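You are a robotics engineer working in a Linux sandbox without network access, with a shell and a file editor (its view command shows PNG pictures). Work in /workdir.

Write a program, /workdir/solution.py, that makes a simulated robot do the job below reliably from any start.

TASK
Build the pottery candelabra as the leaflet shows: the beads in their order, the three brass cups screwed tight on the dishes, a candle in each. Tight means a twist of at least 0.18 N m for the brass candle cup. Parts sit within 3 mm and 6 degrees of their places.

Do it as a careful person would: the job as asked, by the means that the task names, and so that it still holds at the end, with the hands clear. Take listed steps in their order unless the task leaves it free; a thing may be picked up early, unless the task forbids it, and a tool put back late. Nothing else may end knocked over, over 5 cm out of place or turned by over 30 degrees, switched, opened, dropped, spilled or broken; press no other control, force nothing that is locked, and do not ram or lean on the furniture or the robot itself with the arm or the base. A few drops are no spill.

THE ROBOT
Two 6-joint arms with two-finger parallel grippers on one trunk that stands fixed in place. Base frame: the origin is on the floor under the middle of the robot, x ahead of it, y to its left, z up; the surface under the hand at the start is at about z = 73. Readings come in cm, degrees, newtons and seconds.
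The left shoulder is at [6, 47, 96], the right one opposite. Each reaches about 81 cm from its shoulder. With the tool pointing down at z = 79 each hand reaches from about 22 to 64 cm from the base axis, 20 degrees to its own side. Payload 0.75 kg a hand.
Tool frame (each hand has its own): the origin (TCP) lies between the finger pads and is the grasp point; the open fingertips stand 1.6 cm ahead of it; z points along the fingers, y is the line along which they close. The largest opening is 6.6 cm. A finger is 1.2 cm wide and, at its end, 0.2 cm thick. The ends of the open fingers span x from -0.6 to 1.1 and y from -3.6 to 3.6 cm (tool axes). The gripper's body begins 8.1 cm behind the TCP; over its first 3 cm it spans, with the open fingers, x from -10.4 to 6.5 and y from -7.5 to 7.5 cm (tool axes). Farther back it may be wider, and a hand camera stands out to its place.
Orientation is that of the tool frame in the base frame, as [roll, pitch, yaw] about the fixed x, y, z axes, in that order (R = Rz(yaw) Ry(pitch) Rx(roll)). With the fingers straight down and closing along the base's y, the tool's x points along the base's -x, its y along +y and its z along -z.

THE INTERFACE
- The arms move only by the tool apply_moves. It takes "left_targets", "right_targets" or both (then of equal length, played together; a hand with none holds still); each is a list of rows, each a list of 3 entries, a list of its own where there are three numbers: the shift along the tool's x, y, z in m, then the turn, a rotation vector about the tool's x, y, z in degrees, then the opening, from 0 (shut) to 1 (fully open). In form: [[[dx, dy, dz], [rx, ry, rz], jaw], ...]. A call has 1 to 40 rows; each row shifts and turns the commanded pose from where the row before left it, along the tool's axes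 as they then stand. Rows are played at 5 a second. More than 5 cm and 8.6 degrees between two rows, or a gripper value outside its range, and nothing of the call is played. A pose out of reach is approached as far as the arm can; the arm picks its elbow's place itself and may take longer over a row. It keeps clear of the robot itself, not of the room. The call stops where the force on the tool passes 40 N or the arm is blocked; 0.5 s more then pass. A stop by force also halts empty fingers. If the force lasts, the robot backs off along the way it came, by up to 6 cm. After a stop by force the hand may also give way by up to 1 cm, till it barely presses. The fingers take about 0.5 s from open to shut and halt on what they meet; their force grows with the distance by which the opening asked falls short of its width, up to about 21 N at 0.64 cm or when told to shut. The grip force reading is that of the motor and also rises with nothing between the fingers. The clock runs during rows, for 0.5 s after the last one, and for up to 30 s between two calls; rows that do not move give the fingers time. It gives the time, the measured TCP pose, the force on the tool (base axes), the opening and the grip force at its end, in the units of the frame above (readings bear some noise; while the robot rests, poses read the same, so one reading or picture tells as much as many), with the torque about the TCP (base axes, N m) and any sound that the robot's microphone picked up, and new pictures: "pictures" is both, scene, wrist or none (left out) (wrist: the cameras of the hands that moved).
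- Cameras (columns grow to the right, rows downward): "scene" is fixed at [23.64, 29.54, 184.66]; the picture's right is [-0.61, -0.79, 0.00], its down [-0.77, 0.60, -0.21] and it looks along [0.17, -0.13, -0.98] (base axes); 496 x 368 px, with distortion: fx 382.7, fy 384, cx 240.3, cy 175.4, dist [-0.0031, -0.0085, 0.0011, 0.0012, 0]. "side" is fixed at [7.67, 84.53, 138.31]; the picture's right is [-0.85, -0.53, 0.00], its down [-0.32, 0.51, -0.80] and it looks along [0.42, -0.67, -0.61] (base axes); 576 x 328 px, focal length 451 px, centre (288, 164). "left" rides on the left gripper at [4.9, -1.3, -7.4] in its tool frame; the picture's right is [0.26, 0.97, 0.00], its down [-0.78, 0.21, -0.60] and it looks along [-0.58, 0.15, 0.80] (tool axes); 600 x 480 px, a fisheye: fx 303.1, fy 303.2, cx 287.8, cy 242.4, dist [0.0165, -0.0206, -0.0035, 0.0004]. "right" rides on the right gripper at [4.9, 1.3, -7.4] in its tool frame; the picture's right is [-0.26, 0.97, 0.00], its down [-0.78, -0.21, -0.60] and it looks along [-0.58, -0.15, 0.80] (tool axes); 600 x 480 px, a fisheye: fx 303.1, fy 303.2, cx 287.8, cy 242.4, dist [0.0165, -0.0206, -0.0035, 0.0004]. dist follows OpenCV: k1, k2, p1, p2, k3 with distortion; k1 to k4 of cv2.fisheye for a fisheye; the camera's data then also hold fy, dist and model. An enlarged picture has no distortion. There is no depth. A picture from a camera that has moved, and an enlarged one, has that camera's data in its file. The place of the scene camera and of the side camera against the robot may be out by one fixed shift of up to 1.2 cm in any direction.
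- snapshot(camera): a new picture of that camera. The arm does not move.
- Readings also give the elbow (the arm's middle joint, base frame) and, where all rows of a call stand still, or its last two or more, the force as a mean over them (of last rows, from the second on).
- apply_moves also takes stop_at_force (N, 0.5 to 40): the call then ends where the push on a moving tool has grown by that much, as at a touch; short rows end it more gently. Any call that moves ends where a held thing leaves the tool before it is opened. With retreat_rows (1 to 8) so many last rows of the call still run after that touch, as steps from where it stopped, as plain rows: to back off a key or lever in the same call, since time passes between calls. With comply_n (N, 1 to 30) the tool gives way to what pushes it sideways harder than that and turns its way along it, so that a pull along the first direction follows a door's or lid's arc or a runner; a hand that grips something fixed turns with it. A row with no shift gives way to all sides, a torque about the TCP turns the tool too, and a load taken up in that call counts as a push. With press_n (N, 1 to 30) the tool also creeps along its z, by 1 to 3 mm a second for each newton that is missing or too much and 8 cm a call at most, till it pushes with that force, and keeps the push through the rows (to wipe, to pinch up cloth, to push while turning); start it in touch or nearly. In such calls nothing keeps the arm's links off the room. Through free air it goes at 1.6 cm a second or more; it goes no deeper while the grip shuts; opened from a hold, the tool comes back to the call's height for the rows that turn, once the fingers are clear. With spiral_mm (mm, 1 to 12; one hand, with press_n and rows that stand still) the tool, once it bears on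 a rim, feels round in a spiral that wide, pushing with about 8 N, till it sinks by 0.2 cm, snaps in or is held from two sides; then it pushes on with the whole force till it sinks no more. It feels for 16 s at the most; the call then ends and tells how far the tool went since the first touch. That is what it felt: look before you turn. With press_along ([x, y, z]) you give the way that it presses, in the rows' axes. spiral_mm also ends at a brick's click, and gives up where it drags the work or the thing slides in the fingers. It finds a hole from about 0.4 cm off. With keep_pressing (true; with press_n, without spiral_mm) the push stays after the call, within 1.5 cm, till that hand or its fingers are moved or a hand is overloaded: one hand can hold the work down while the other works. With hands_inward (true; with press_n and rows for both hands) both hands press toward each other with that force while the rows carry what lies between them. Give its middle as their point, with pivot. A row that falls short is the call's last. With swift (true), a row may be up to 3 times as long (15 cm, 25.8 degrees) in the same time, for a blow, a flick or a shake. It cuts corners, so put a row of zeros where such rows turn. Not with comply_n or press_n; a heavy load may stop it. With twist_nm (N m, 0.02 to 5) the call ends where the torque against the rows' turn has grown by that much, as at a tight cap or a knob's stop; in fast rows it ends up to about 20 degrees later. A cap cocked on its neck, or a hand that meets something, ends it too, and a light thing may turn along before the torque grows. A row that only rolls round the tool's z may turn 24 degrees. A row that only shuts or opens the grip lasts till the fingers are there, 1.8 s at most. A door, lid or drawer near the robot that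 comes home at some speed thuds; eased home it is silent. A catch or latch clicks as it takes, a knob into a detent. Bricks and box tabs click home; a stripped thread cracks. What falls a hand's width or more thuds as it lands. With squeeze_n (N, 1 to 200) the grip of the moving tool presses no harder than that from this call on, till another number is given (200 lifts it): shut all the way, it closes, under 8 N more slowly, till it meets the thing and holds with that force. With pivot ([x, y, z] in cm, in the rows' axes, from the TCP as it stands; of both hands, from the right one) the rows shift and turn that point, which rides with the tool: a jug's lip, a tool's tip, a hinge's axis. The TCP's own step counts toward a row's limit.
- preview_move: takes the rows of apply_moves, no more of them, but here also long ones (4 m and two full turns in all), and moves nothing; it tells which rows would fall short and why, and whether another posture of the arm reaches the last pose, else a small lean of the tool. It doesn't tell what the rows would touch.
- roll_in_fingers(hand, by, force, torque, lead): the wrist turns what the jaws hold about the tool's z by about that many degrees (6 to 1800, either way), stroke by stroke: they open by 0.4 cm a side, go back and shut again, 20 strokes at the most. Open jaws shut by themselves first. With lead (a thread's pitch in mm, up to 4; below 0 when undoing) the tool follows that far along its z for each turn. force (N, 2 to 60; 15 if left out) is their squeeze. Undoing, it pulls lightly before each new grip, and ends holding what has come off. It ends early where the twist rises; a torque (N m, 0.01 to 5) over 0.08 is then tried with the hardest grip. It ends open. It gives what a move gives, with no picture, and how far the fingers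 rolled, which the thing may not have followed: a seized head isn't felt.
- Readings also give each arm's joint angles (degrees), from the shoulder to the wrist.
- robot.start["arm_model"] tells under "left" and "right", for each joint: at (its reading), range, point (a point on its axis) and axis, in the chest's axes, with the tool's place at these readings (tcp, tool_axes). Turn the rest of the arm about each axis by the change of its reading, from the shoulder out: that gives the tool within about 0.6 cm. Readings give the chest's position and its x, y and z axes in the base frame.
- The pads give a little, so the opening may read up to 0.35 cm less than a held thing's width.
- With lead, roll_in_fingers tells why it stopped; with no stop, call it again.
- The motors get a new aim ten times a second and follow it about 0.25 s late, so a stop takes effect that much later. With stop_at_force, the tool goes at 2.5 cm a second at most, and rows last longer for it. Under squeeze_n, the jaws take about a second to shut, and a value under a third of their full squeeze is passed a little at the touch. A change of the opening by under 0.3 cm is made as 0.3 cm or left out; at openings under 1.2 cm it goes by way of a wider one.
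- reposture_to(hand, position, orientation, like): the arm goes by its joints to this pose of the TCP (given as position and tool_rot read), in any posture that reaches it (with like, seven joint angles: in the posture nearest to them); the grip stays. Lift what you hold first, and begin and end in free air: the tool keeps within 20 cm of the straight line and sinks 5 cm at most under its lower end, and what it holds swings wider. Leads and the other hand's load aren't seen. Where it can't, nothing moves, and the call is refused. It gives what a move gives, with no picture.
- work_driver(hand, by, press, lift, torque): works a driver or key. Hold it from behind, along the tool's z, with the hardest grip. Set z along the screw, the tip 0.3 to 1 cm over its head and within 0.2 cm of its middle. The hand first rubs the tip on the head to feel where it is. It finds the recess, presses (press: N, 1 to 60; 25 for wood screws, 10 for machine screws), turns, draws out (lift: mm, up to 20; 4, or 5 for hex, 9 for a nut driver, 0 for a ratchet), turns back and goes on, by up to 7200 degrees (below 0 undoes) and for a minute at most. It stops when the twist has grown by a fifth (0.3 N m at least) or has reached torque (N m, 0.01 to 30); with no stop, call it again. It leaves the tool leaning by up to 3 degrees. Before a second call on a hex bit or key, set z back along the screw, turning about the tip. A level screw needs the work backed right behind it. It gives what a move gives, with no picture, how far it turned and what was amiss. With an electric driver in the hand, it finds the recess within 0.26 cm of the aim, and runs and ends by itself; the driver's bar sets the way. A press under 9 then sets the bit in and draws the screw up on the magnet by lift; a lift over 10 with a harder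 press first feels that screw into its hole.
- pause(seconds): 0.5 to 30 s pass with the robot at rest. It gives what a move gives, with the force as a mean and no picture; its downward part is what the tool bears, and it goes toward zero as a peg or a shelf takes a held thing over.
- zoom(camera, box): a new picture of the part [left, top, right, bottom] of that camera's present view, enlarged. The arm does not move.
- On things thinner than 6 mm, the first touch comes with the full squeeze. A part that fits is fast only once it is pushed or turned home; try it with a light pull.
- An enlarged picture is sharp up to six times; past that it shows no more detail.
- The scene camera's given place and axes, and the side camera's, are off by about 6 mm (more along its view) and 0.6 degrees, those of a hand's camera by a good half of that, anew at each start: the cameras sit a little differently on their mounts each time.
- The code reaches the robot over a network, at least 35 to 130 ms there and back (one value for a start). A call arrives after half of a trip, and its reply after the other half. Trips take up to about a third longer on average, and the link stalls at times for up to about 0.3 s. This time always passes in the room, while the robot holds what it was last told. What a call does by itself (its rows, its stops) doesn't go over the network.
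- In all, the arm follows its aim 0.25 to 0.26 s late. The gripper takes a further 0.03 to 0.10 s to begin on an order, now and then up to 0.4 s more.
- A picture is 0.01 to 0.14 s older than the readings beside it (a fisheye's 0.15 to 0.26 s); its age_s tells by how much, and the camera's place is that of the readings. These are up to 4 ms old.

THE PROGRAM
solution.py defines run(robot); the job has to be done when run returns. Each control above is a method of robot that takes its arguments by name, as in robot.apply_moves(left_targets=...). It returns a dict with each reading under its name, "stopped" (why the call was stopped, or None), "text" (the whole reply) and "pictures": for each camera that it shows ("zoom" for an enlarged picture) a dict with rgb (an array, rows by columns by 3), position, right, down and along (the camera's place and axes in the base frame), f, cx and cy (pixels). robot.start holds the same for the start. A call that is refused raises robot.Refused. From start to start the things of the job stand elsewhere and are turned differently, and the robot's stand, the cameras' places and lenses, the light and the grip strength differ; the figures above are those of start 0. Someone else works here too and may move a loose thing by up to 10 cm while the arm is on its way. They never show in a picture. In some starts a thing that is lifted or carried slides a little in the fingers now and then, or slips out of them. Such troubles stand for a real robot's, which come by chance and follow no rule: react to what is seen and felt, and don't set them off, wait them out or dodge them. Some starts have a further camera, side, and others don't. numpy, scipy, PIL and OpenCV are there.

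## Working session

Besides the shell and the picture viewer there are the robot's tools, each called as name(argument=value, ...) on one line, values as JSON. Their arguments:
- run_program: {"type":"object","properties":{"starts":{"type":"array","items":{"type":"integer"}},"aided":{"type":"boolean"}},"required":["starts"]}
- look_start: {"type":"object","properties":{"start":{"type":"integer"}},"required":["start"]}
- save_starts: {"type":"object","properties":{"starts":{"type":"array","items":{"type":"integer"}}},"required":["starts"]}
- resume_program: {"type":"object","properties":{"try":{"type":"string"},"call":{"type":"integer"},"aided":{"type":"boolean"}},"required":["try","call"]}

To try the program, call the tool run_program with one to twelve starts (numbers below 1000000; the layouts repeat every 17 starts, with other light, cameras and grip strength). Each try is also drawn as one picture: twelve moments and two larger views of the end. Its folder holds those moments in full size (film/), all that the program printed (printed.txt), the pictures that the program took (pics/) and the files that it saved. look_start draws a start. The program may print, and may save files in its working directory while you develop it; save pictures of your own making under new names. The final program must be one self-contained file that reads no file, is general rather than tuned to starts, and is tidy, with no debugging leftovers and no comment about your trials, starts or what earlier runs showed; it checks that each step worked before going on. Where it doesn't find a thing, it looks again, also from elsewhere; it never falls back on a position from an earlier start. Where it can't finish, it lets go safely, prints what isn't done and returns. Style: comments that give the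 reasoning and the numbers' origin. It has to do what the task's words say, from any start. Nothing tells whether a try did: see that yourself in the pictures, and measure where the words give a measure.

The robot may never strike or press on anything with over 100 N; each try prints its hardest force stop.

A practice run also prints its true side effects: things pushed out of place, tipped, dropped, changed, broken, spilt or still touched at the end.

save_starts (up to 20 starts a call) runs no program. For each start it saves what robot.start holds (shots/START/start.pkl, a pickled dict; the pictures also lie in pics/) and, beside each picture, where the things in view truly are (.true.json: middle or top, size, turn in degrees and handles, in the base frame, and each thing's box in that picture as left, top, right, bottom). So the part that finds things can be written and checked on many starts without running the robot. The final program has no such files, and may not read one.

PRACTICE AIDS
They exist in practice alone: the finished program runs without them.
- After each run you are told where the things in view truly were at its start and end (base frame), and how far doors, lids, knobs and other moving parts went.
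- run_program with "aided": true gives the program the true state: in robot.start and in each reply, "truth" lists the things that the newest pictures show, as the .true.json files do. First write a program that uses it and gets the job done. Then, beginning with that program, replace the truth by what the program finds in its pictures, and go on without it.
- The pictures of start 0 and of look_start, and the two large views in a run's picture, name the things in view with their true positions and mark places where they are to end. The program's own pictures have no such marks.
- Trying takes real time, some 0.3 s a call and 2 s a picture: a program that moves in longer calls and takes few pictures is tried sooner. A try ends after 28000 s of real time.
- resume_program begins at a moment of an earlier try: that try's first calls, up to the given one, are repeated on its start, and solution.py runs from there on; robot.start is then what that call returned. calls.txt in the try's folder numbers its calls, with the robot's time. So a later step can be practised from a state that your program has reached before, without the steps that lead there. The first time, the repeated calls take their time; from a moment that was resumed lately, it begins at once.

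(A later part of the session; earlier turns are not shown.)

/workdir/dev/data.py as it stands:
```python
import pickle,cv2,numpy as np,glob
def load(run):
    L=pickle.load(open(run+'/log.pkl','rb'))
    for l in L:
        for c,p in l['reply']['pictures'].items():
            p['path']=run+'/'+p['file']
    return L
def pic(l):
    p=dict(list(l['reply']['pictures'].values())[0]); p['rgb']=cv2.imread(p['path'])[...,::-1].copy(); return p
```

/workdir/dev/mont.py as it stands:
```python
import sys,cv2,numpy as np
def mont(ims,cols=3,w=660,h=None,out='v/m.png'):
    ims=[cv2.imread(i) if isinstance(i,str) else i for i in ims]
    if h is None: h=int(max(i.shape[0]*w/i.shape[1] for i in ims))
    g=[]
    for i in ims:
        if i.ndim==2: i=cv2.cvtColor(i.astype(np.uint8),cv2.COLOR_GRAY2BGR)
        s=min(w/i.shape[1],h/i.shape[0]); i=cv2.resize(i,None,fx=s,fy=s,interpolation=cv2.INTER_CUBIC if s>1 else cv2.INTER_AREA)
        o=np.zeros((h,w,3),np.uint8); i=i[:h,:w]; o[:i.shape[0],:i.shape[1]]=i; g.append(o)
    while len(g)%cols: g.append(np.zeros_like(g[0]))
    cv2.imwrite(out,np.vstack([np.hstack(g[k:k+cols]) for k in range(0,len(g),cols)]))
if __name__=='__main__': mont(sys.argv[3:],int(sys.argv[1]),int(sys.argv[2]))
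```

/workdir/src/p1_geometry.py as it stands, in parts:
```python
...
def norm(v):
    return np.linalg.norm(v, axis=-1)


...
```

```bash
cd /workdir && cat dev/hook.py dev/exp_common.py dev/e7.py dev/env.py
```

```text
import pickle as _pickle, time as _time, os as _os
np.set_printoptions(precision=2, suppress=True, linewidth=200)
_LOG = []; _N = [0]; _T = [0.0]; _F = []
def debug(*a):
    if not _F: _F.append(open('debug.txt', 'w') if _os.environ.get('DEVOUT') is None else __import__('sys').stdout)
    print('[%d %.0fs]' % (_N[0], _T[0]), *a, file=_F[0], flush=True)
def overlay(view, *fits):
    im = view.rgb[..., ::-1].copy(); im[view.mask > 0] = im[view.mask > 0] * 0.6 + 30
    for f in fits:
        for q, g in zip(getattr(f, 'pixels', []), getattr(f, 'found', [])):
            cv2.circle(im, (int(q[0] * 16), int(q[1] * 16)), 11, (0, 255, 0) if g > .35 else (255, 0, 255), -1, cv2.LINE_AA, 4)
    return im
def show(tag, view, *fits):
    if _os.environ.get('DEVOUT') is None: cv2.imwrite('ov_%04d_%s.jpg' % (_N[0], tag), overlay(view, *fits), [1, 92])
class Log:
    def __init__(s, robot): s.r = robot; s.start = robot.start; s.Refused = robot.Refused; s.f = open('calls.pkl', 'wb'); _pickle.dump(dict(call='start', args={}, reply=s.strip(robot.start)), s.f)
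    def strip(s, r):
        d = {a: b for a, b in r.items() if a != 'pictures'}
        d['pictures'] = {c: {a: b for a, b in p.items() if a != 'rgb'} for c, p in r.get('pictures', {}).items()}
        for c, p in r.get('pictures', {}).items():
            fn = 'im_%04d_%s.png' % (_N[0], c); cv2.imwrite(fn, p['rgb'][..., ::-1]); d['pictures'][c]['file'] = fn
        return d
    def __getattr__(s, name):
        f = getattr(s.r, name)
        def g(**k):
            t = _time.time(); r = f(**k); _N[0] += 1; _T[0] = r.get('time_s', _T[0])
            _pickle.dump(dict(call=name, args=k, reply=s.strip(r), wall=_time.time() - t), s.f); s.f.flush()
            return r
        return g
NAMES={'diamond':'diamond','ball':'ball','barrel':'barrel','disc':'disc','dish':'drip','candle':'beeswax'}
def lean_for(arm,p,lo=0,spare=.8):
    for l in range(lo,60):
        if LONGEST-norm(p-HAND*leaning(arm.bearing(p),l)[:,2]-arm.shoulder)>spare: return l
def park(arm):
    p=np.array([11,-arm.sign*20,103.]); arm.jump(arm.inverse(p,leaning(arm.bearing(p),0)))
def travel(arm,p,R,high=94,**k):
    p0,R0=arm.pose; way=[]
    if p0[2]<high: way+=arm.line(np.r_[p0[:2],high],R0,3)
    way+=[arm.inverse(np.r_[p[:2],max(p[2],high)],R)]
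    if p[2]<high: way+=arm.line(p,R,3,start=(np.r_[p[:2],high],R))
    return arm.follow(way,**k)
def calibrate(arm,base):
    pics=[]; c=base.p+3*UP
    for lean,roll in ((0,0),(5,70),(30,20),(5,-70),(20,-20)):
        while True:
            R=leaning(arm.bearing(c),lean)@about(2,roll); p=c-R@(np.array([4.9,0,-7.4])+25*np.array([-np.sin(.22),0,np.cos(.22)]))
            if arm.spare(p,R)>.3 or lean>60: break
            lean+=2
        if lean>60: continue
        r=arm.follow([arm.inverse(p,R)],picture=True); P=r['pictures'][arm.side]
        if not pics: arm.find_camera([P,arm.robot.start['pictures'][arm.side]])
        pics.append(P); base.sight(arm,arm.view(P))
def setup(robot,sides=('left','right')):
    arms=[Arm(robot,h) for h in ('left','right')]
    for a in arms: park(a)
    T=robot.snapshot(camera='scene')['truth']; b=T[0]
    base=Base(arms,np.array(b['centre'][:2]+[75.5]),about(2,b['yaw']))
    for a in arms:
        if a.side in sides: calibrate(a,base); park(a)
    return arms,base,T
def pick(arm,kind,p,lean,grip=(.3,0,1.0),up=0,bearing=None):
    sh=SHAPES[kind]; R=leaning(bearing_for(arm,p,lean) if bearing is None else bearing,lean); grip=np.array(grip)
    jaw=min(1,(2*sh.radius+2.4)/6.6)
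    r=travel(arm,p+up*UP-R@grip-R[:,2]*6+UP,R,jaw=jaw,picture=True); v=arm.view(r['pictures'][arm.side])
    f=best(Fit(v,alone(sh),(q,np.eye(3)),belief([1.5,1.5,.3],2),(8,5,3,2,1.5,1.5),(p,np.eye(3)),.1) for q in search(v,alone(sh),p,np.eye(3),70,3))
    debug('part',kind,'%.2f'%f.score,f.p-p,turn_vector(f.R)); show('part',v,f)
    goal=f.p+up*UP-R@grip
    arm.follow(arm.line(goal-R[:,2]*3,R)); arm.follow(arm.line(goal,R,1,start=(goal-R[:,2]*3,R)),learn=0)
    tp,tR=arm.pose; held=(tR.T@(f.p-tp),tR.T@f.R); debug('at grasp',tp-goal)
    r=arm.follow([],jaw=0,rest=3); debug('gap',arm.opening,r[arm.side+'_grasp_force'],arm.pose[0]-tp)
    r=arm.follow(arm.line(arm.pose[0]+5*UP),picture=True)
    return inhand(arm,kind,held,arm.view(r['pictures'][arm.side]))
def inhand(arm,kind,held,v):
    tp,tR=arm.pose; st=(tp+tR@(held[0]*[1,0,1]),tR@held[1])
    f=Fit(v,alone(SHAPES[kind]),st,belief([.3,.05,.3],[2,5,2],tR),(10,8,5,3,2,1.5,1.5),step=.1); new=(tR.T@(f.p-tp),tR.T@f.R)
    debug('inhand','%.2f'%f.score,new[0],new[0]-held[0],turn_vector(swing(held[1][:,2],new[1][:,2])),'gap',arm.opening); show('hand',v,f)
    return new
def tool_for(held,p,axis,bearing,lean):
    R=leaning(bearing,lean); R=swing(R@held[1][:,2],axis)@R
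    return p-R@held[0],R
def align(arm,base,i,kind,held,lean,top=None,bearing=None):
    sh=SHAPES[kind]; top=ROD_LENGTH[i] if top is None else top
    at=lambda B,z:B[0]+B[1]@[ROD_X[i],0,z+sh.half]
    B=(base.p,base.R); b=bearing_for(arm,at(B,0),lean) if bearing is None else bearing
    p,R=tool_for(held,at(B,top+3),B[1][:,2],b,lean)
    r=travel(arm,p-R[:,0]*0-R[:,2]*2,R,high=max(94,p[2]),picture=True)
    for z in (1.2,.35):
        v=arm.view(r['pictures'][arm.side]); held=inhand(arm,kind,held,v); tp,tR=arm.pose; v.cover(alone(sh),tp+tR@held[0],tR@held[1])
        B=base.sight(arm,v) or B
        p,R=tool_for(held,at(B,top+z),B[1][:,2],b,lean)
        r=arm.follow(arm.line(p,R,1),picture=z>1)
    arm.settle(p,R,held[0]-held[1][:,2]*sh.half)
    def where():
        tp,tR=arm.pose; return B[1].T@(tp+tR@(held[0]-held[1][:,2]*sh.half)-B[0])-[ROD_X[i],0,top]
    return held,(lambda z:tool_for(held,at(B,top+z),B[1][:,2],b,lean)),where
def thread(arm,base,i,kind,held,lean,drop=.3):
    held,pose_at,where=align(arm,base,i,kind,held,lean); sh=SHAPES[kind]; end=base.seat(i,kind)-sh.half+drop-ROD_LENGTH[i]
    debug('above',where())
    r=arm.follow(arm.line(*pose_at(max(end,-.8)),.4),learn=0,picture=True); debug('entered',where(),r[arm.side+'_wrist_force'])
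    inhand(arm,kind,held,arm.view(r['pictures'][arm.side]))
    if end<-.8: r=arm.follow(arm.line(*pose_at(end),1),learn=0); debug('down',where(),end,r[arm.side+'_wrist_force'])
    arm.follow([],jaw=min(1,(2*sh.radius+1.2)/6.6),rest=2); base.stacks[i].append(kind)
    p,R=arm.pose; r=arm.follow(arm.line(p-R[:,2]*4+UP*2)+arm.line(np.r_[(p-R[:,2]*7)[:2],93],R,start=(p-R[:,2]*4+UP*2,R)),picture=True); base.sight(arm,arm.view(r['pictures'][arm.side]))
def bearing_for(arm,p,lean):
    for d in sorted(range(-120,121,10),key=abs):
        b=arm.bearing(p)+d
        if min(arm.spare(p+z*UP,leaning(b,lean)) for z in (0,6,12))>1: return b
    return arm.bearing(p)
def run(robot):
    robot=Log(robot); arms,base,T=setup(robot); used=set()
    i=int(np.argmin([norm(base.p+base.R@[x,0,0]-arms[0].shoulder) for x in ROD_X]))
    for kind in ('diamond','ball','disc','dish'):
        c=[(norm(np.array(t['centre'])-a.shoulder)+(a.side=='right')*8,k,n) for k,t in enumerate(T) if NAMES[kind] in t['name'] and t['tilt']%180<5 for n,a in enumerate(arms)]
        _,k,n=min(c); arm=arms[n]; p=np.array(T[k]['centre'])
        lean=max(lean_for(arm,p,20),lean_for(arm,base.p+base.R@[ROD_X[i],0,12],20)); debug('=====',kind,arm.side,lean,p)
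        held=pick(arm,kind,p,lean,(.3,0,{'disc':1.2,'dish':1.1}.get(kind,.9)),{'dish':.25}.get(kind,0))
        thread(arm,base,i,kind,held,lean); park(arm)
    for x in range(3):
        for y in range(3): robot.zoom(camera='scene',box=[x*158,y*117,x*158+180,y*117+134])
    _pickle.dump((i,base.p,base.R,base.covariance,[(a.zero,a.eye,a.axes,a.lag) for a in arms]),open('state.pkl','wb'))
import os, sys, glob, pickle, json, time
os.environ['DEVOUT']='1'; sys.path.insert(0,'/workdir/dev')
for _f in sorted(glob.glob('/workdir/src/p*.py'))+['/workdir/dev/hook.py']: exec(compile(open(_f).read(),_f,'exec'))
from mont import mont
from data import load, pic
class Fake:
    def __init__(s,start): s.start=start
def calls(run):
    out=[]; f=open(run+'/calls.pkl','rb')
    while True:
        try: l=pickle.load(f)
        except EOFError: return out
        for p in l['reply']['pictures'].values(): p['path']=run+'/'+p['file']
        out.append(l)
def withrgb(p): p=dict(p); p['rgb']=cv2.imread(p['path'])[...,::-1].copy(); return p
```

View /workdir/start0/pics/000_scene.png

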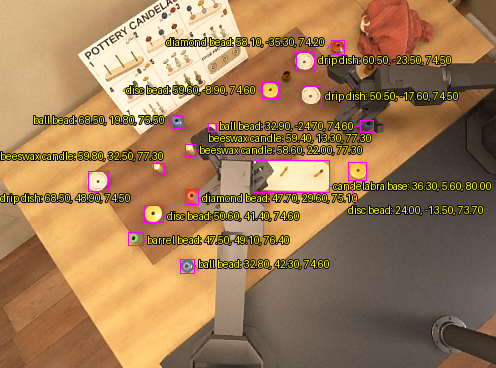

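```bash
cd /workdir && ls runs/011_start9 runs/011_start9/film | head -80; cat dev/t15.py dev/t16.py dev/mont.py; cat shots/0/pics/000_scene.true.json | head -c 3500; ls v | head -50
```

```text
runs/011_start9:
calls.pkl
calls.txt
debug.txt
film
film.png
im_0000_left.png
im_0000_right.png
im_0000_scene.png
im_0000_side.png
im_0003_scene.png
im_0004_left.png
im_0005_left.png
im_0006_left.png
im_0007_left.png
im_0008_left.png
im_0010_right.png
im_0011_right.png
im_0012_right.png
im_0013_right.png
im_0014_right.png
im_0016_left.png
im_0020_left.png
im_0021_left.png
im_0022_left.png
im_0026_left.png
im_0029_left.png
im_0031_left.png
im_0035_left.png
im_0036_left.png
im_0037_left.png
im_0042_left.png
im_0045_left.png
im_0047_left.png
im_0051_left.png
im_0052_left.png
im_0053_left.png
im_0057_left.png
im_0060_left.png
im_0062_right.png
im_0066_right.png
im_0067_right.png
im_0068_right.png
im_0074_right.png
im_0077_right.png
im_0079_zoom.png
im_0080_zoom.png
im_0081_zoom.png
im_0082_zoom.png
im_0083_zoom.png
im_0084_zoom.png
im_0085_zoom.png
im_0086_zoom.png
im_0087_zoom.png
ov_0004_base.jpg
ov_0005_base.jpg
ov_0006_base.jpg
ov_0007_base.jpg
ov_0008_base.jpg
ov_0010_base.jpg
ov_0011_base.jpg
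ov_0012_base.jpg
ov_0013_base.jpg
ov_0014_base.jpg
ov_0016_part.jpg
ov_0020_hand.jpg
ov_0021_base.jpg
ov_0021_hand.jpg
ov_0022_base.jpg
ov_0022_hand.jpg
ov_0026_hand.jpg
ov_0029_base.jpg
ov_0031_part.jpg
ov_0035_hand.jpg
ov_0036_base.jpg
ov_0036_hand.jpg
ov_0037_base.jpg
ov_0037_hand.jpg
ov_0042_hand.jpg
ov_0045_base.jpg
exec(open('dev/env.py').read()); exec(open('dev/shapefit.py').read())
K=5; xs=90-np.arange(78*K)/K; ys=72-np.arange(146*K)/K
P=np.stack(list(np.meshgrid(xs,ys,indexing='ij'))+[np.full((len(xs),len(ys)),75.)],-1)
out=[];M={}
for run in sorted(glob.glob('runs/00[457]_*')):
    L=load(run); tiles=[rawview(pic(l)) for l in L if l['tag']=='tile']
    if not tiles: continue
    acc=np.zeros(P.shape); W=np.zeros(P.shape[:2])
    for t in tiles:
        uv=t.project(P).astype(np.float32); H,Wd=t.rgb.shape[:2]
        w=np.clip(np.minimum(np.minimum(uv[...,0],Wd-1-uv[...,0]),np.minimum(uv[...,1],H-1-uv[...,1])),0,40)
        acc+=cv2.remap(t.smooth,uv[...,0],uv[...,1],cv2.INTER_LINEAR)*w[...,None]; W+=w
    im=(acc/np.maximum(W,1e-6)[...,None]).astype(np.float32); s=int(run.split('start')[1]); T=json.load(open(f'shots/{s%17}/pics/000_scene.true.json'))['things']
    M[s]=(im,T,tiles[0].eye); out.append(im[...,::-1].astype(np.uint8)); print(s,tiles[0].eye,tiles[0].rgb.shape,tiles[0].focal,len(T))
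pickle.dump(M,open('dev/mosaics.pkl','wb'))
mont(out[:9],3,660)
exec(open('dev/env.py').read())
M=pickle.load(open('dev/mosaics.pkl','rb')); K=5
out=np.full((900,1200,3),255,np.uint8); col=dict(diamond=(0,0,255),ball=(255,0,0),barrel=(0,160,0),disc=(0,200,230),drip=(120,120,120),beeswax=(200,0,200),candelabra=(0,0,0),cup=(0,90,160))
for s,(im,T,eye) in M.items():
    l=np.log(im+6); F=np.dstack([l[...,0]-l[...,1],l[...,1]-l[...,2],l[...,1]])
    c=F[int((90-70)*K):int((90-25)*K),int((72-50)*K):int((72+35)*K)].reshape(-1,3)
    cen=np.array([np.median(c[c[:,2]<np.percentile(c[:,2],35)],0),np.median(c[c[:,2]>np.percentile(c[:,2],70)],0)])
    for _ in range(4):
        k=norm((c[:,None]-cen)*[1,1,.25]).argmin(1); cen=np.array([np.median(c[k==i],0) for i in (0,1)])
    d=norm((F[:,:,None,:2]-cen[:,:2])).min(-1); fg=cv2.GaussianBlur(np.minimum(d,.3),(0,0),4)
    at=lambda t,o:(int((90-t['centre'][0])*K+o[0]),int((72-t['centre'][1])*K+o[1]))
    o=max(((i,j) for i in range(-15,16) for j in range(-15,16)),key=lambda o:sum(fg[at(t,o)] for t in T[1:]))
    print(s,'mat',cen[0],'table',cen[1],'off',np.array(o)/K)
    mid=cen.mean(0)
    def dot(f,c,r=2): cv2.circle(out,(int(500+(f[1]-mid[1])*550),int(500-(f[0]-mid[0])*550)),r,c,-1)
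    for cc in cen: dot(cc,(0,120,0),5)
    rng=np.random.default_rng(0); used=np.zeros(d.shape,np.uint8)
    for t in T:
        y,x=at(t,o); kind=t['name'].split()[0]; r=min(t['size'][:2])/2*K*.7; cv2.circle(used,(x,y),20 if kind!='candelabra' else 80,1,-1)
        for _ in range(12):
            a=rng.uniform(0,7); q=r*np.sqrt(rng.uniform(.15,1)); dot(F[int(y+q*np.sin(a)),int(x+q*np.cos(a))],col[kind])
    b=cv2.GaussianBlur(F[...,1]-mid[1],(0,0),3)*(1-used); b[:90]=0; b[350:]=0; b[:,:60]=0; b[:,620:]=0
    for _ in range(3):
        y,x=np.unravel_index(b.argmax(),b.shape); cv2.circle(b,(int(x),int(y)),12,0,-1)
        for _ in range(12): dot(F[y+rng.integers(-4,5),x+rng.integers(-4,5)],col['cup'])
for v in np.arange(-.8,1.3,.2): cv2.putText(out,'%.1f'%v,(int(490+v*550),890),0,.5,0); cv2.putText(out,'%.1f'%v,(0,int(505-v*550)),0,.5,0)
cv2.imwrite('v/m.png',out)
import sys,cv2,numpy as np
def mont(ims,cols=3,w=660,h=None,out='v/m.png'):
    ims=[cv2.imread(i) if isinstance(i,str) else i for i in ims]
    if h is None: h=int(max(i.shape[0]*w/i.shape[1] for i in ims))
    g=[]
    for i in ims:
        if i.ndim==2: i=cv2.cvtColor(i.astype(np.uint8),cv2.COLOR_GRAY2BGR)
        s=min(w/i.shape[1],h/i.shape[0]); i=cv2.resize(i,None,fx=s,fy=s,interpolation=cv2.INTER_CUBIC if s>1 else cv2.INTER_AREA)
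        o=np.zeros((h,w,3),np.uint8); i=i[:h,:w]; o[:i.shape[0],:i.shape[1]]=i; g.append(o)
    while len(g)%cols: g.append(np.zeros_like(g[0]))
    cv2.imwrite(out,np.vstack([np.hstack(g[k:k+cols]) for k in range(0,len(g),cols)]))
if __name__=='__main__': mont(sys.argv[3:],int(sys.argv[1]),int(sys.argv[2]))
{"time_s": 0.0, "things": [{"name": "candelabra base", "centre": [36.3, 5.6, 80.0], "size": [28.4, 8.8, 12.9], "yaw": 51.0, "tilt": 3, "foot_top_z": [72.8, 87.2], "box": [253, 160, 329, 192]}, {"name": "diamond bead", "centre": [47.7, 29.6, 75.1], "size": [4.2, 4.2, 2.4], "yaw": 99.0, "tilt": 0, "foot_top_z": [73.9, 76.3], "box": [185, 189, 198, 204]}, {"name": "ball bead", "centre": [32.9, -24.7, 74.6], "size": [3.8, 3.8, 3.2], "yaw": -77.0, "tilt": 0, "foot_top_z": [73.0, 76.2], "box": [360, 120, 373, 132]}, {"name": "disc bead", "centre": [50.6, 41.4, 74.6], "size": [5.0, 5.0, 1.4], "yaw": -59.0, "tilt": 0, "foot_top_z": [73.9, 75.3], "box": [144, 205, 163, 222]}, {"name": "drip dish", "centre": [50.5, -17.6, 74.5], "size": [5.8, 5.8, 1.3], "yaw": 66.0, "tilt": 0, "foot_top_z": [73.9, 75.2], "box": [301, 86, 321, 105]}, {"name": "beeswax candle", "centre": [58.6, 22.0, 77.3], "size": [2.0, 2.0, 6.8], "yaw": 146.0, "tilt": 0, "foot_top_z": [73.9, 80.7], "box": [185, 144, 195, 156]}, {"name": "ball bead", "centre": [32.8, 42.3, 74.6], "size": [3.8, 3.8, 3.2], "yaw": -167.0, "tilt": 180, "foot_top_z": [73.0, 76.2], "box": [180, 259, 194, 273]}, {"name": "disc bead", "centre": [59.6, -8.9, 74.6], "size": [5.0, 5.0, 1.4], "yaw": 114.0, "tilt": 0, "foot_top_z": [73.9, 75.3], "box": [262, 82, 278, 98]}, {"name": "barrel bead", "centre": [47.5, 49.1, 76.4], "size": [3.3, 3.3, 5.0], "yaw": 17.0, "tilt": 0, "foot_top_z": [73.9, 78.9], "box": [128, 232, 143, 245]}, {"name":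 "drip dish", "centre": [60.5, -23.5, 74.5], "size": [5.8, 5.8, 1.3], "yaw": -90.0, "tilt": 0, "foot_top_z": [73.9, 75.2], "box": [296, 52, 314, 71]}, {"name": "beeswax candle", "centre": [59.4, 13.3, 77.3], "size": [2.0, 2.0, 6.8], "yaw": -156.0, "tilt": 0, "foot_top_z": [73.9, 80.7], "box": [208, 123, 216, 131]}, {"name": "diamond bead", "centre": [58.1, -35.3, 74.2], "size": [4.2, 4.2, 2.4], "yaw": 105.0, "tilt": 0, "foot_top_z": [73.0, 75.4], "box": [331, 40, 344, 54]}, {"name": "ball bead", "centre": [68.5, 19.8, 75.5], "size": [3.8, 3.8, 3.2], "yaw": -30.0, "tilt": 0, "foot_top_z": [73.9, 77.1], "box": [171, 116, 183, 128]}, {"name": "disc bead", "centre": [24.0, -13.5, 73.7], "size": [5.0, 5.0, 1.4], "yaw": -58.0, "tilt": 0, "foot_top_z": [73.0, 74.4], "box": [348, 162, 366, 180]}, {"name": "drip dish", "centre": [68.5, 48.9, 74.5], "size": [5.8, 5.8, 1.3], "yaw": -1.0, "tilt": 0, "foot_top_z": [73.9, 75.2], "box": [88, 171, 108, 191]}, {"name": "beeswax candle", "centre": [59.8, 32.5, 77.3], "size": [2.0, 2.0, 6.8], "yaw": 62.0, "tilt": 0, "foot_top_z": [73.9, 80.7], "box": [153, 163, 164, 175]}]}m.png
m2.png
sc0.png
sc12.png
sc6.png
z.png
```

```bash
cd /workdir && cat > /tmp/a.py <<'E'
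exec(open('dev/env.py').read())
M=pickle.load(open('dev/mosaics.pkl','rb'))
print(list(M))
ims=[M[s][0][...,::-1].astype(np.uint8) for s in list(M)[:6]]
mont(ims,2,730)
for s in range(17):
    T=json.load(open(f'shots/{s}/pics/000_scene.true.json'))['things']
    P=np.array([t['centre'][:2] for t in T[1:]]); r=np.array([t['size'][0]/2 for t in T[1:]])
    D=norm(P[:,None]-P)-r-r[:,None]+np.eye(len(P))*99
    J=json.load(open(f'shots/{s}/pics/000_scene.json'))
    print(s,len(T),'mingap %.1f'%D.min(),'base',T[0]['centre'],T[0]['yaw'],T[0]['tilt'],'candle feet',[t['foot_top_z'][0] for t in T if 'bees' in t['name']],np.round(J['position']),round(J['f']))
E
python /tmp/a.py
```

```text
[17, 22, 26, 29, 30, 32, 1, 14, 16]
0 16 mingap 4.2 base [36.3, 5.6, 80.0] 51.0 3 candle feet [73.9, 73.9, 73.9] [ 24.  30. 185.] 383
1 16 mingap 2.1 base [49.8, 1.6, 80.3] -96.0 0 candle feet [73.9, 73.9, 73.9] [ 26.  32. 186.] 353
2 16 mingap 3.7 base [48.0, 0.0, 80.3] -90.0 0 candle feet [73.9, 73.9, 73.9] [ 28.   4. 186.] 441
3 16 mingap 2.9 base [44.1, 2.2, 80.2] -5.0 1 candle feet [73.9, 73.9, 73.9] [ 25. -27. 184.] 371
4 16 mingap 4.0 base [49.6, 2.6, 80.3] 177.0 0 candle feet [73.9, 73.9, 73.9] [  5.  35. 213.] 508
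5 16 mingap 2.2 base [41.5, 14.3, 80.1] -63.0 4 candle feet [73.9, 73.9, 73.9] [ 34.  45. 178.] 347
6 16 mingap 4.1 base [48.0, 10.0, 80.3] -90.0 0 candle feet [73.9, 73.9, 73.9] [ 24.  17. 185.] 500
7 16 mingap 2.4 base [48.0, -10.0, 80.3] -90.0 0 candle feet [73.9, 73.9, 73.9] [  9.   7. 210.] 508
8 16 mingap 4.2 base [42.9, 6.9, 80.1] 166.0 3 candle feet [73.9, 73.9, 73.9] [  5. -17. 214.] 508
9 16 mingap 2.8 base [34.5, 5.7, 79.9] -100.0 3 candle feet [73.9, 73.9, 73.9] [ 57.   0. 188.] 407
10 16 mingap 3.5 base [43.2, -10.2, 80.3] 84.0 0 candle feet [73.9, 73.9, 73.9] [ 22.  11. 184.] 352
11 16 mingap 3.2 base [48.0, 0.0, 80.3] -90.0 0 candle feet [73.9, 73.9, 73.9] [ 24.  -2. 187.] 426
12 16 mingap 2.4 base [41.0, 4.2, 80.0] -43.0 3 candle feet [73.9, 73.9, 73.9] [ 29.  22. 182.] 376
13 16 mingap 2.9 base [46.3, 3.6, 80.3] 142.0 0 candle feet [73.9, 73.9, 73.9] [ 27. -27. 182.] 402
14 16 mingap 2.5 base [41.1, 14.6, 80.2] 0.0 1 candle feet [73.9, 73.9, 73.9] [ 22.   9. 185.] 480
15 16 mingap 4.9 base [50.1, -4.1, 80.3] -88.0 0 candle feet [73.9, 73.9, 73.9] [ 28. -15. 186.] 398
16 16 mingap 1.8 base [43.5, 0.7, 80.3] -83.0 0 candle feet [73.9, 73.9, 73.9] [ 74.  23. 176.] 410
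```

View /workdir/v/m.png

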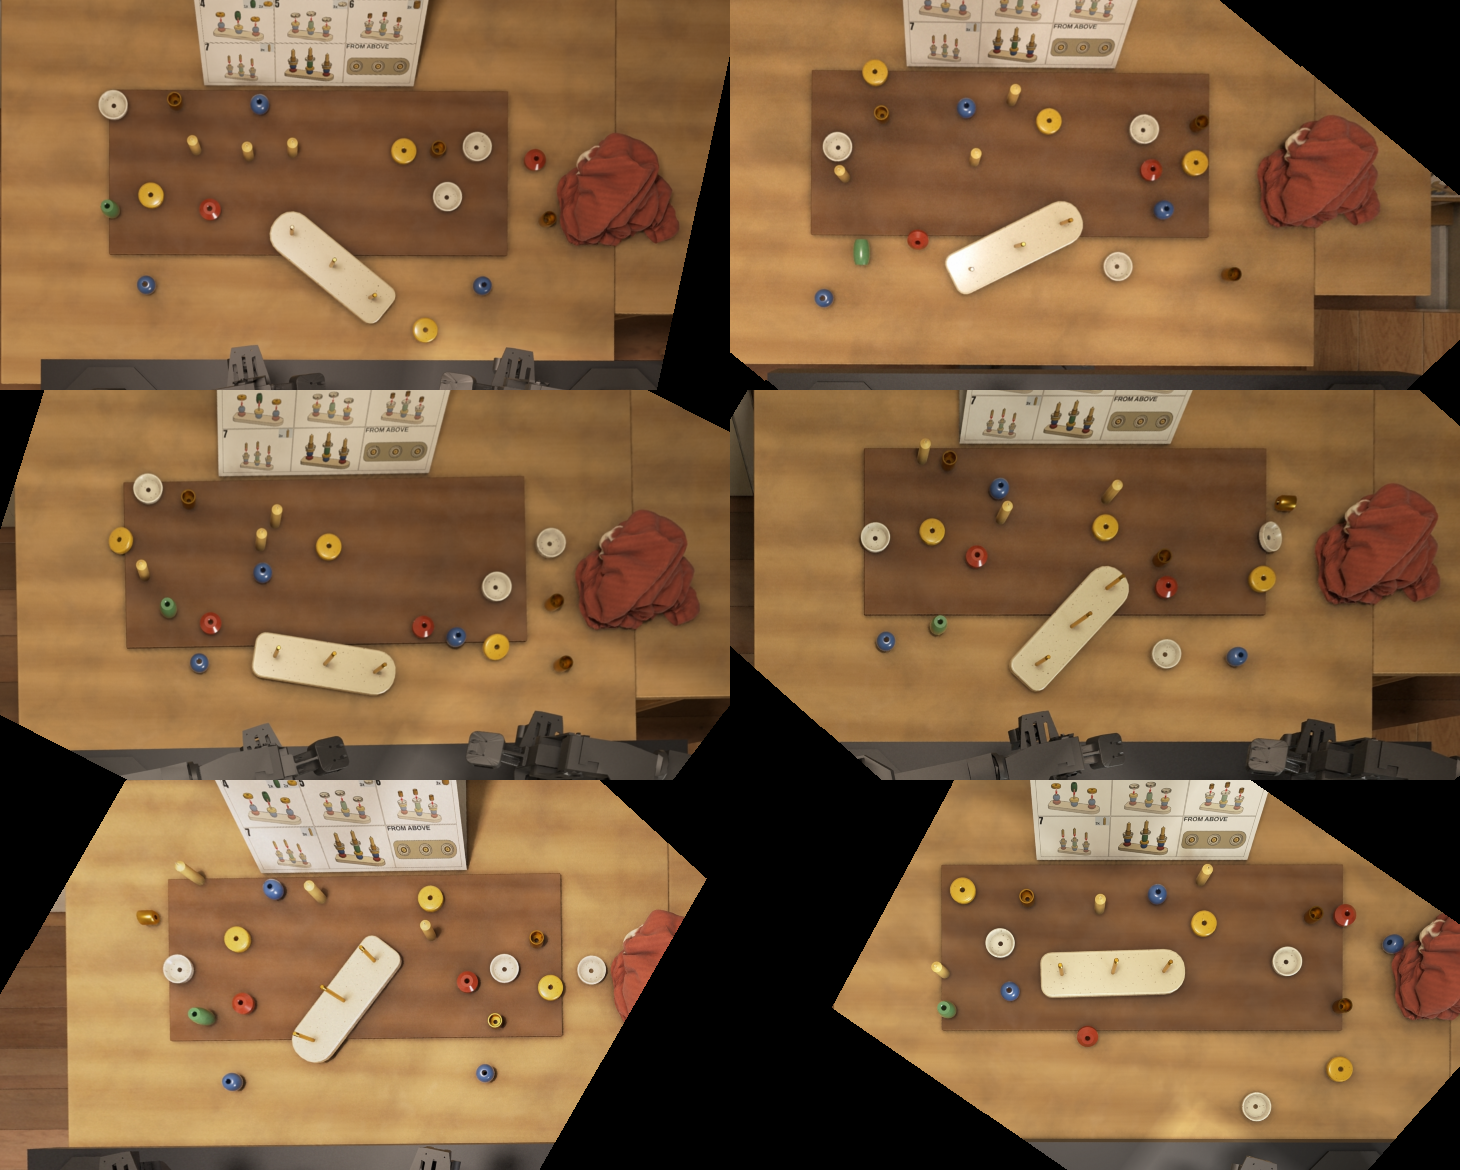

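```bash
cd /workdir && cat > dev/t17.py <<'E'
exec(open('dev/env.py').read())
M=pickle.load(open('dev/mosaics.pkl','rb')); K=5
S={}
for s,(im,T,eye) in M.items():
    l=np.log(im+6); F=np.dstack([l[...,0]-l[...,1],l[...,1]-l[...,2],l[...,1]])
    c=F[int((90-70)*K):int((90-25)*K),int((72-50)*K):int((72+35)*K)].reshape(-1,3)
    cen=np.array([np.median(c[c[:,2]<np.percentile(c[:,2],35)],0),np.median(c[c[:,2]>np.percentile(c[:,2],70)],0)])
    for _ in range(4):
        k=norm((c[:,None]-cen)*[1,1,.25]).argmin(1); cen=np.array([np.median(c[k==i],0) for i in (0,1)])
    d=norm((F[:,:,None,:2]-cen[:,:2])).min(-1); fg=cv2.GaussianBlur(np.minimum(d,.3),(0,0),4)
    def at(t,o):
        c=np.array(t['centre']); c=eye+(c-eye)*(75-eye[2])/(c[2]-eye[2])
        return (int((90-c[0])*K+o[0]),int((72-c[1])*K+o[1]))
    o=max(((i,j) for i in range(-15,16) for j in range(-15,16)),key=lambda o:sum(fg[at(t,o)] for t in T[1:]))
    mid=cen.mean(0); G=F-mid; used=np.zeros(d.shape,np.uint8); row={}
    print(s,'mat',cen[0]-mid,'mid',mid)
    for t in T:
        y,x=at(t,o); kind=t['name'].split()[0]; r=min(t['size'][:2])/2*K*.7; cv2.circle(used,(x,y),22 if kind!='candelabra' else 80,1,-1)
        m=np.zeros_like(used); cv2.circle(m,(x,y),int(r),1,-1)
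        if kind!='beeswax': cv2.circle(m,(x,y),3,0,-1)
        S.setdefault(kind,[]).append(G[m>0])
    b=cv2.GaussianBlur(G[...,1],(0,0),3)*(1-used); b[:70]=0; b[350:]=0; b[:,:60]=0; b[:,620:]=0
    for _ in range(3):
        y,x=np.unravel_index(b.argmax(),b.shape); cv2.circle(b,(int(x),int(y)),12,0,-1)
        m=np.zeros_like(used); cv2.circle(m,(int(x),int(y)),6,1,-1); S.setdefault('cup',[]).append(G[m>0]); cv2.circle(used,(int(x),int(y)),15,1,-1)
    red=cv2.erode(((G[...,0]>.25)&(G[...,1]<-.05)&(used==0)).astype(np.uint8),np.ones((9,9))); S.setdefault('cloth',[]).append(G[red>0])
    m=(used==0); m[:100]=0; m[325:]=0; m[:,:110]=0; m[:,530:]=0
    g=G[m]; k=norm((g[:,None]-(cen-mid))*[1,1,.25]).argmin(1); S.setdefault('mat',[]).append(g[k==0]); S.setdefault('table',[]).append(g[k==1])
for k,v in S.items():
    a=np.vstack(v); print(k.ljust(10),'p10',np.percentile(a,10,0),'med',np.median(a,0),'p90',np.percentile(a,90,0),' sd of medians',np.std([np.median(x,0) for x in v if len(x)],0))
E
python dev/t17.py
```

```text
17 mat [ 0.04 -0.03 -0.23] mid [0.35 0.45 4.62]
22 mat [ 0.04 -0.03 -0.23] mid [0.34 0.44 4.7 ]
26 mat [ 0.04 -0.03 -0.25] mid [0.32 0.45 4.65]
29 mat [ 0.04 -0.03 -0.25] mid [0.33 0.47 4.59]
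30 mat [ 0.08 -0.02 -0.23] mid [0.28 0.41 4.91]
32 mat [ 0.04 -0.03 -0.26] mid [0.3  0.43 4.75]
1 mat [ 0.04 -0.02 -0.25] mid [0.36 0.47 4.68]
14 mat [ 0.04 -0.03 -0.23] mid [0.34 0.44 4.72]
16 mat [ 0.07 -0.03 -0.23] mid [0.3  0.46 4.92]
candelabra p10 [-0.24 -0.28  0.39] med [-0.23 -0.21  0.63] p90 [-0.17 -0.12  0.7 ]  sd of medians [0.01 0.04 0.07]
diamond    p10 [ 0.24 -0.22 -0.77] med [ 0.54 -0.04 -0.46] p90 [ 0.67  0.08 -0.04]  sd of medians [0.13 0.08 0.19]
ball       p10 [-0.57 -0.76 -0.55] med [-0.5  -0.7  -0.12] p90 [-0.35 -0.57  0.13]  sd of medians [0.03 0.02 0.1 ]
disc       p10 [-0.16  0.22  0.31] med [-0.08  0.61  0.44] p90 [-0.03  0.8   0.54]  sd of medians [0.04 0.2  0.06]
drip       p10 [-0.25 -0.3   0.42] med [-0.23 -0.25  0.54] p90 [-0.2  -0.22  0.64]  sd of medians [0.01 0.03 0.06]
beeswax    p10 [-0.18  0.08  0.01] med [-0.08  0.18  0.27] p90 [-0.01  0.25  0.64]  sd of medians [0.05 0.04 0.18]
barrel     p10 [-0.62 -0.1  -0.33] med [-0.55  0.    0.21] p90 [-0.47  0.11  0.41]  sd of medians [0.04 0.06 0.12]
cup        p10 [ 0.07  0.47 -1.21] med [ 0.24  1.04 -0.71] p90 [ 0.41  1.47 -0.17]  sd of medians [0.08 0.18 0.27]
cloth      p10 [ 0.35 -0.16 -0.63] med [ 0.4  -0.12 -0.46] p90 [ 0.42 -0.1  -0.37]  sd of medians [0.01 0.01 0.03]
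mat        p10 [ 0.02 -0.06 -0.34] med [ 0.05 -0.02 -0.23] p90 [ 0.08  0.01 -0.14]  sd of medians [0.01 0.01 0.02]
table      p10 [-0.07  0.01  0.13] med [-0.04  0.03  0.23] p90 [-0.02  0.05  0.31]  sd of medians [0.01 0.   0.01]
```

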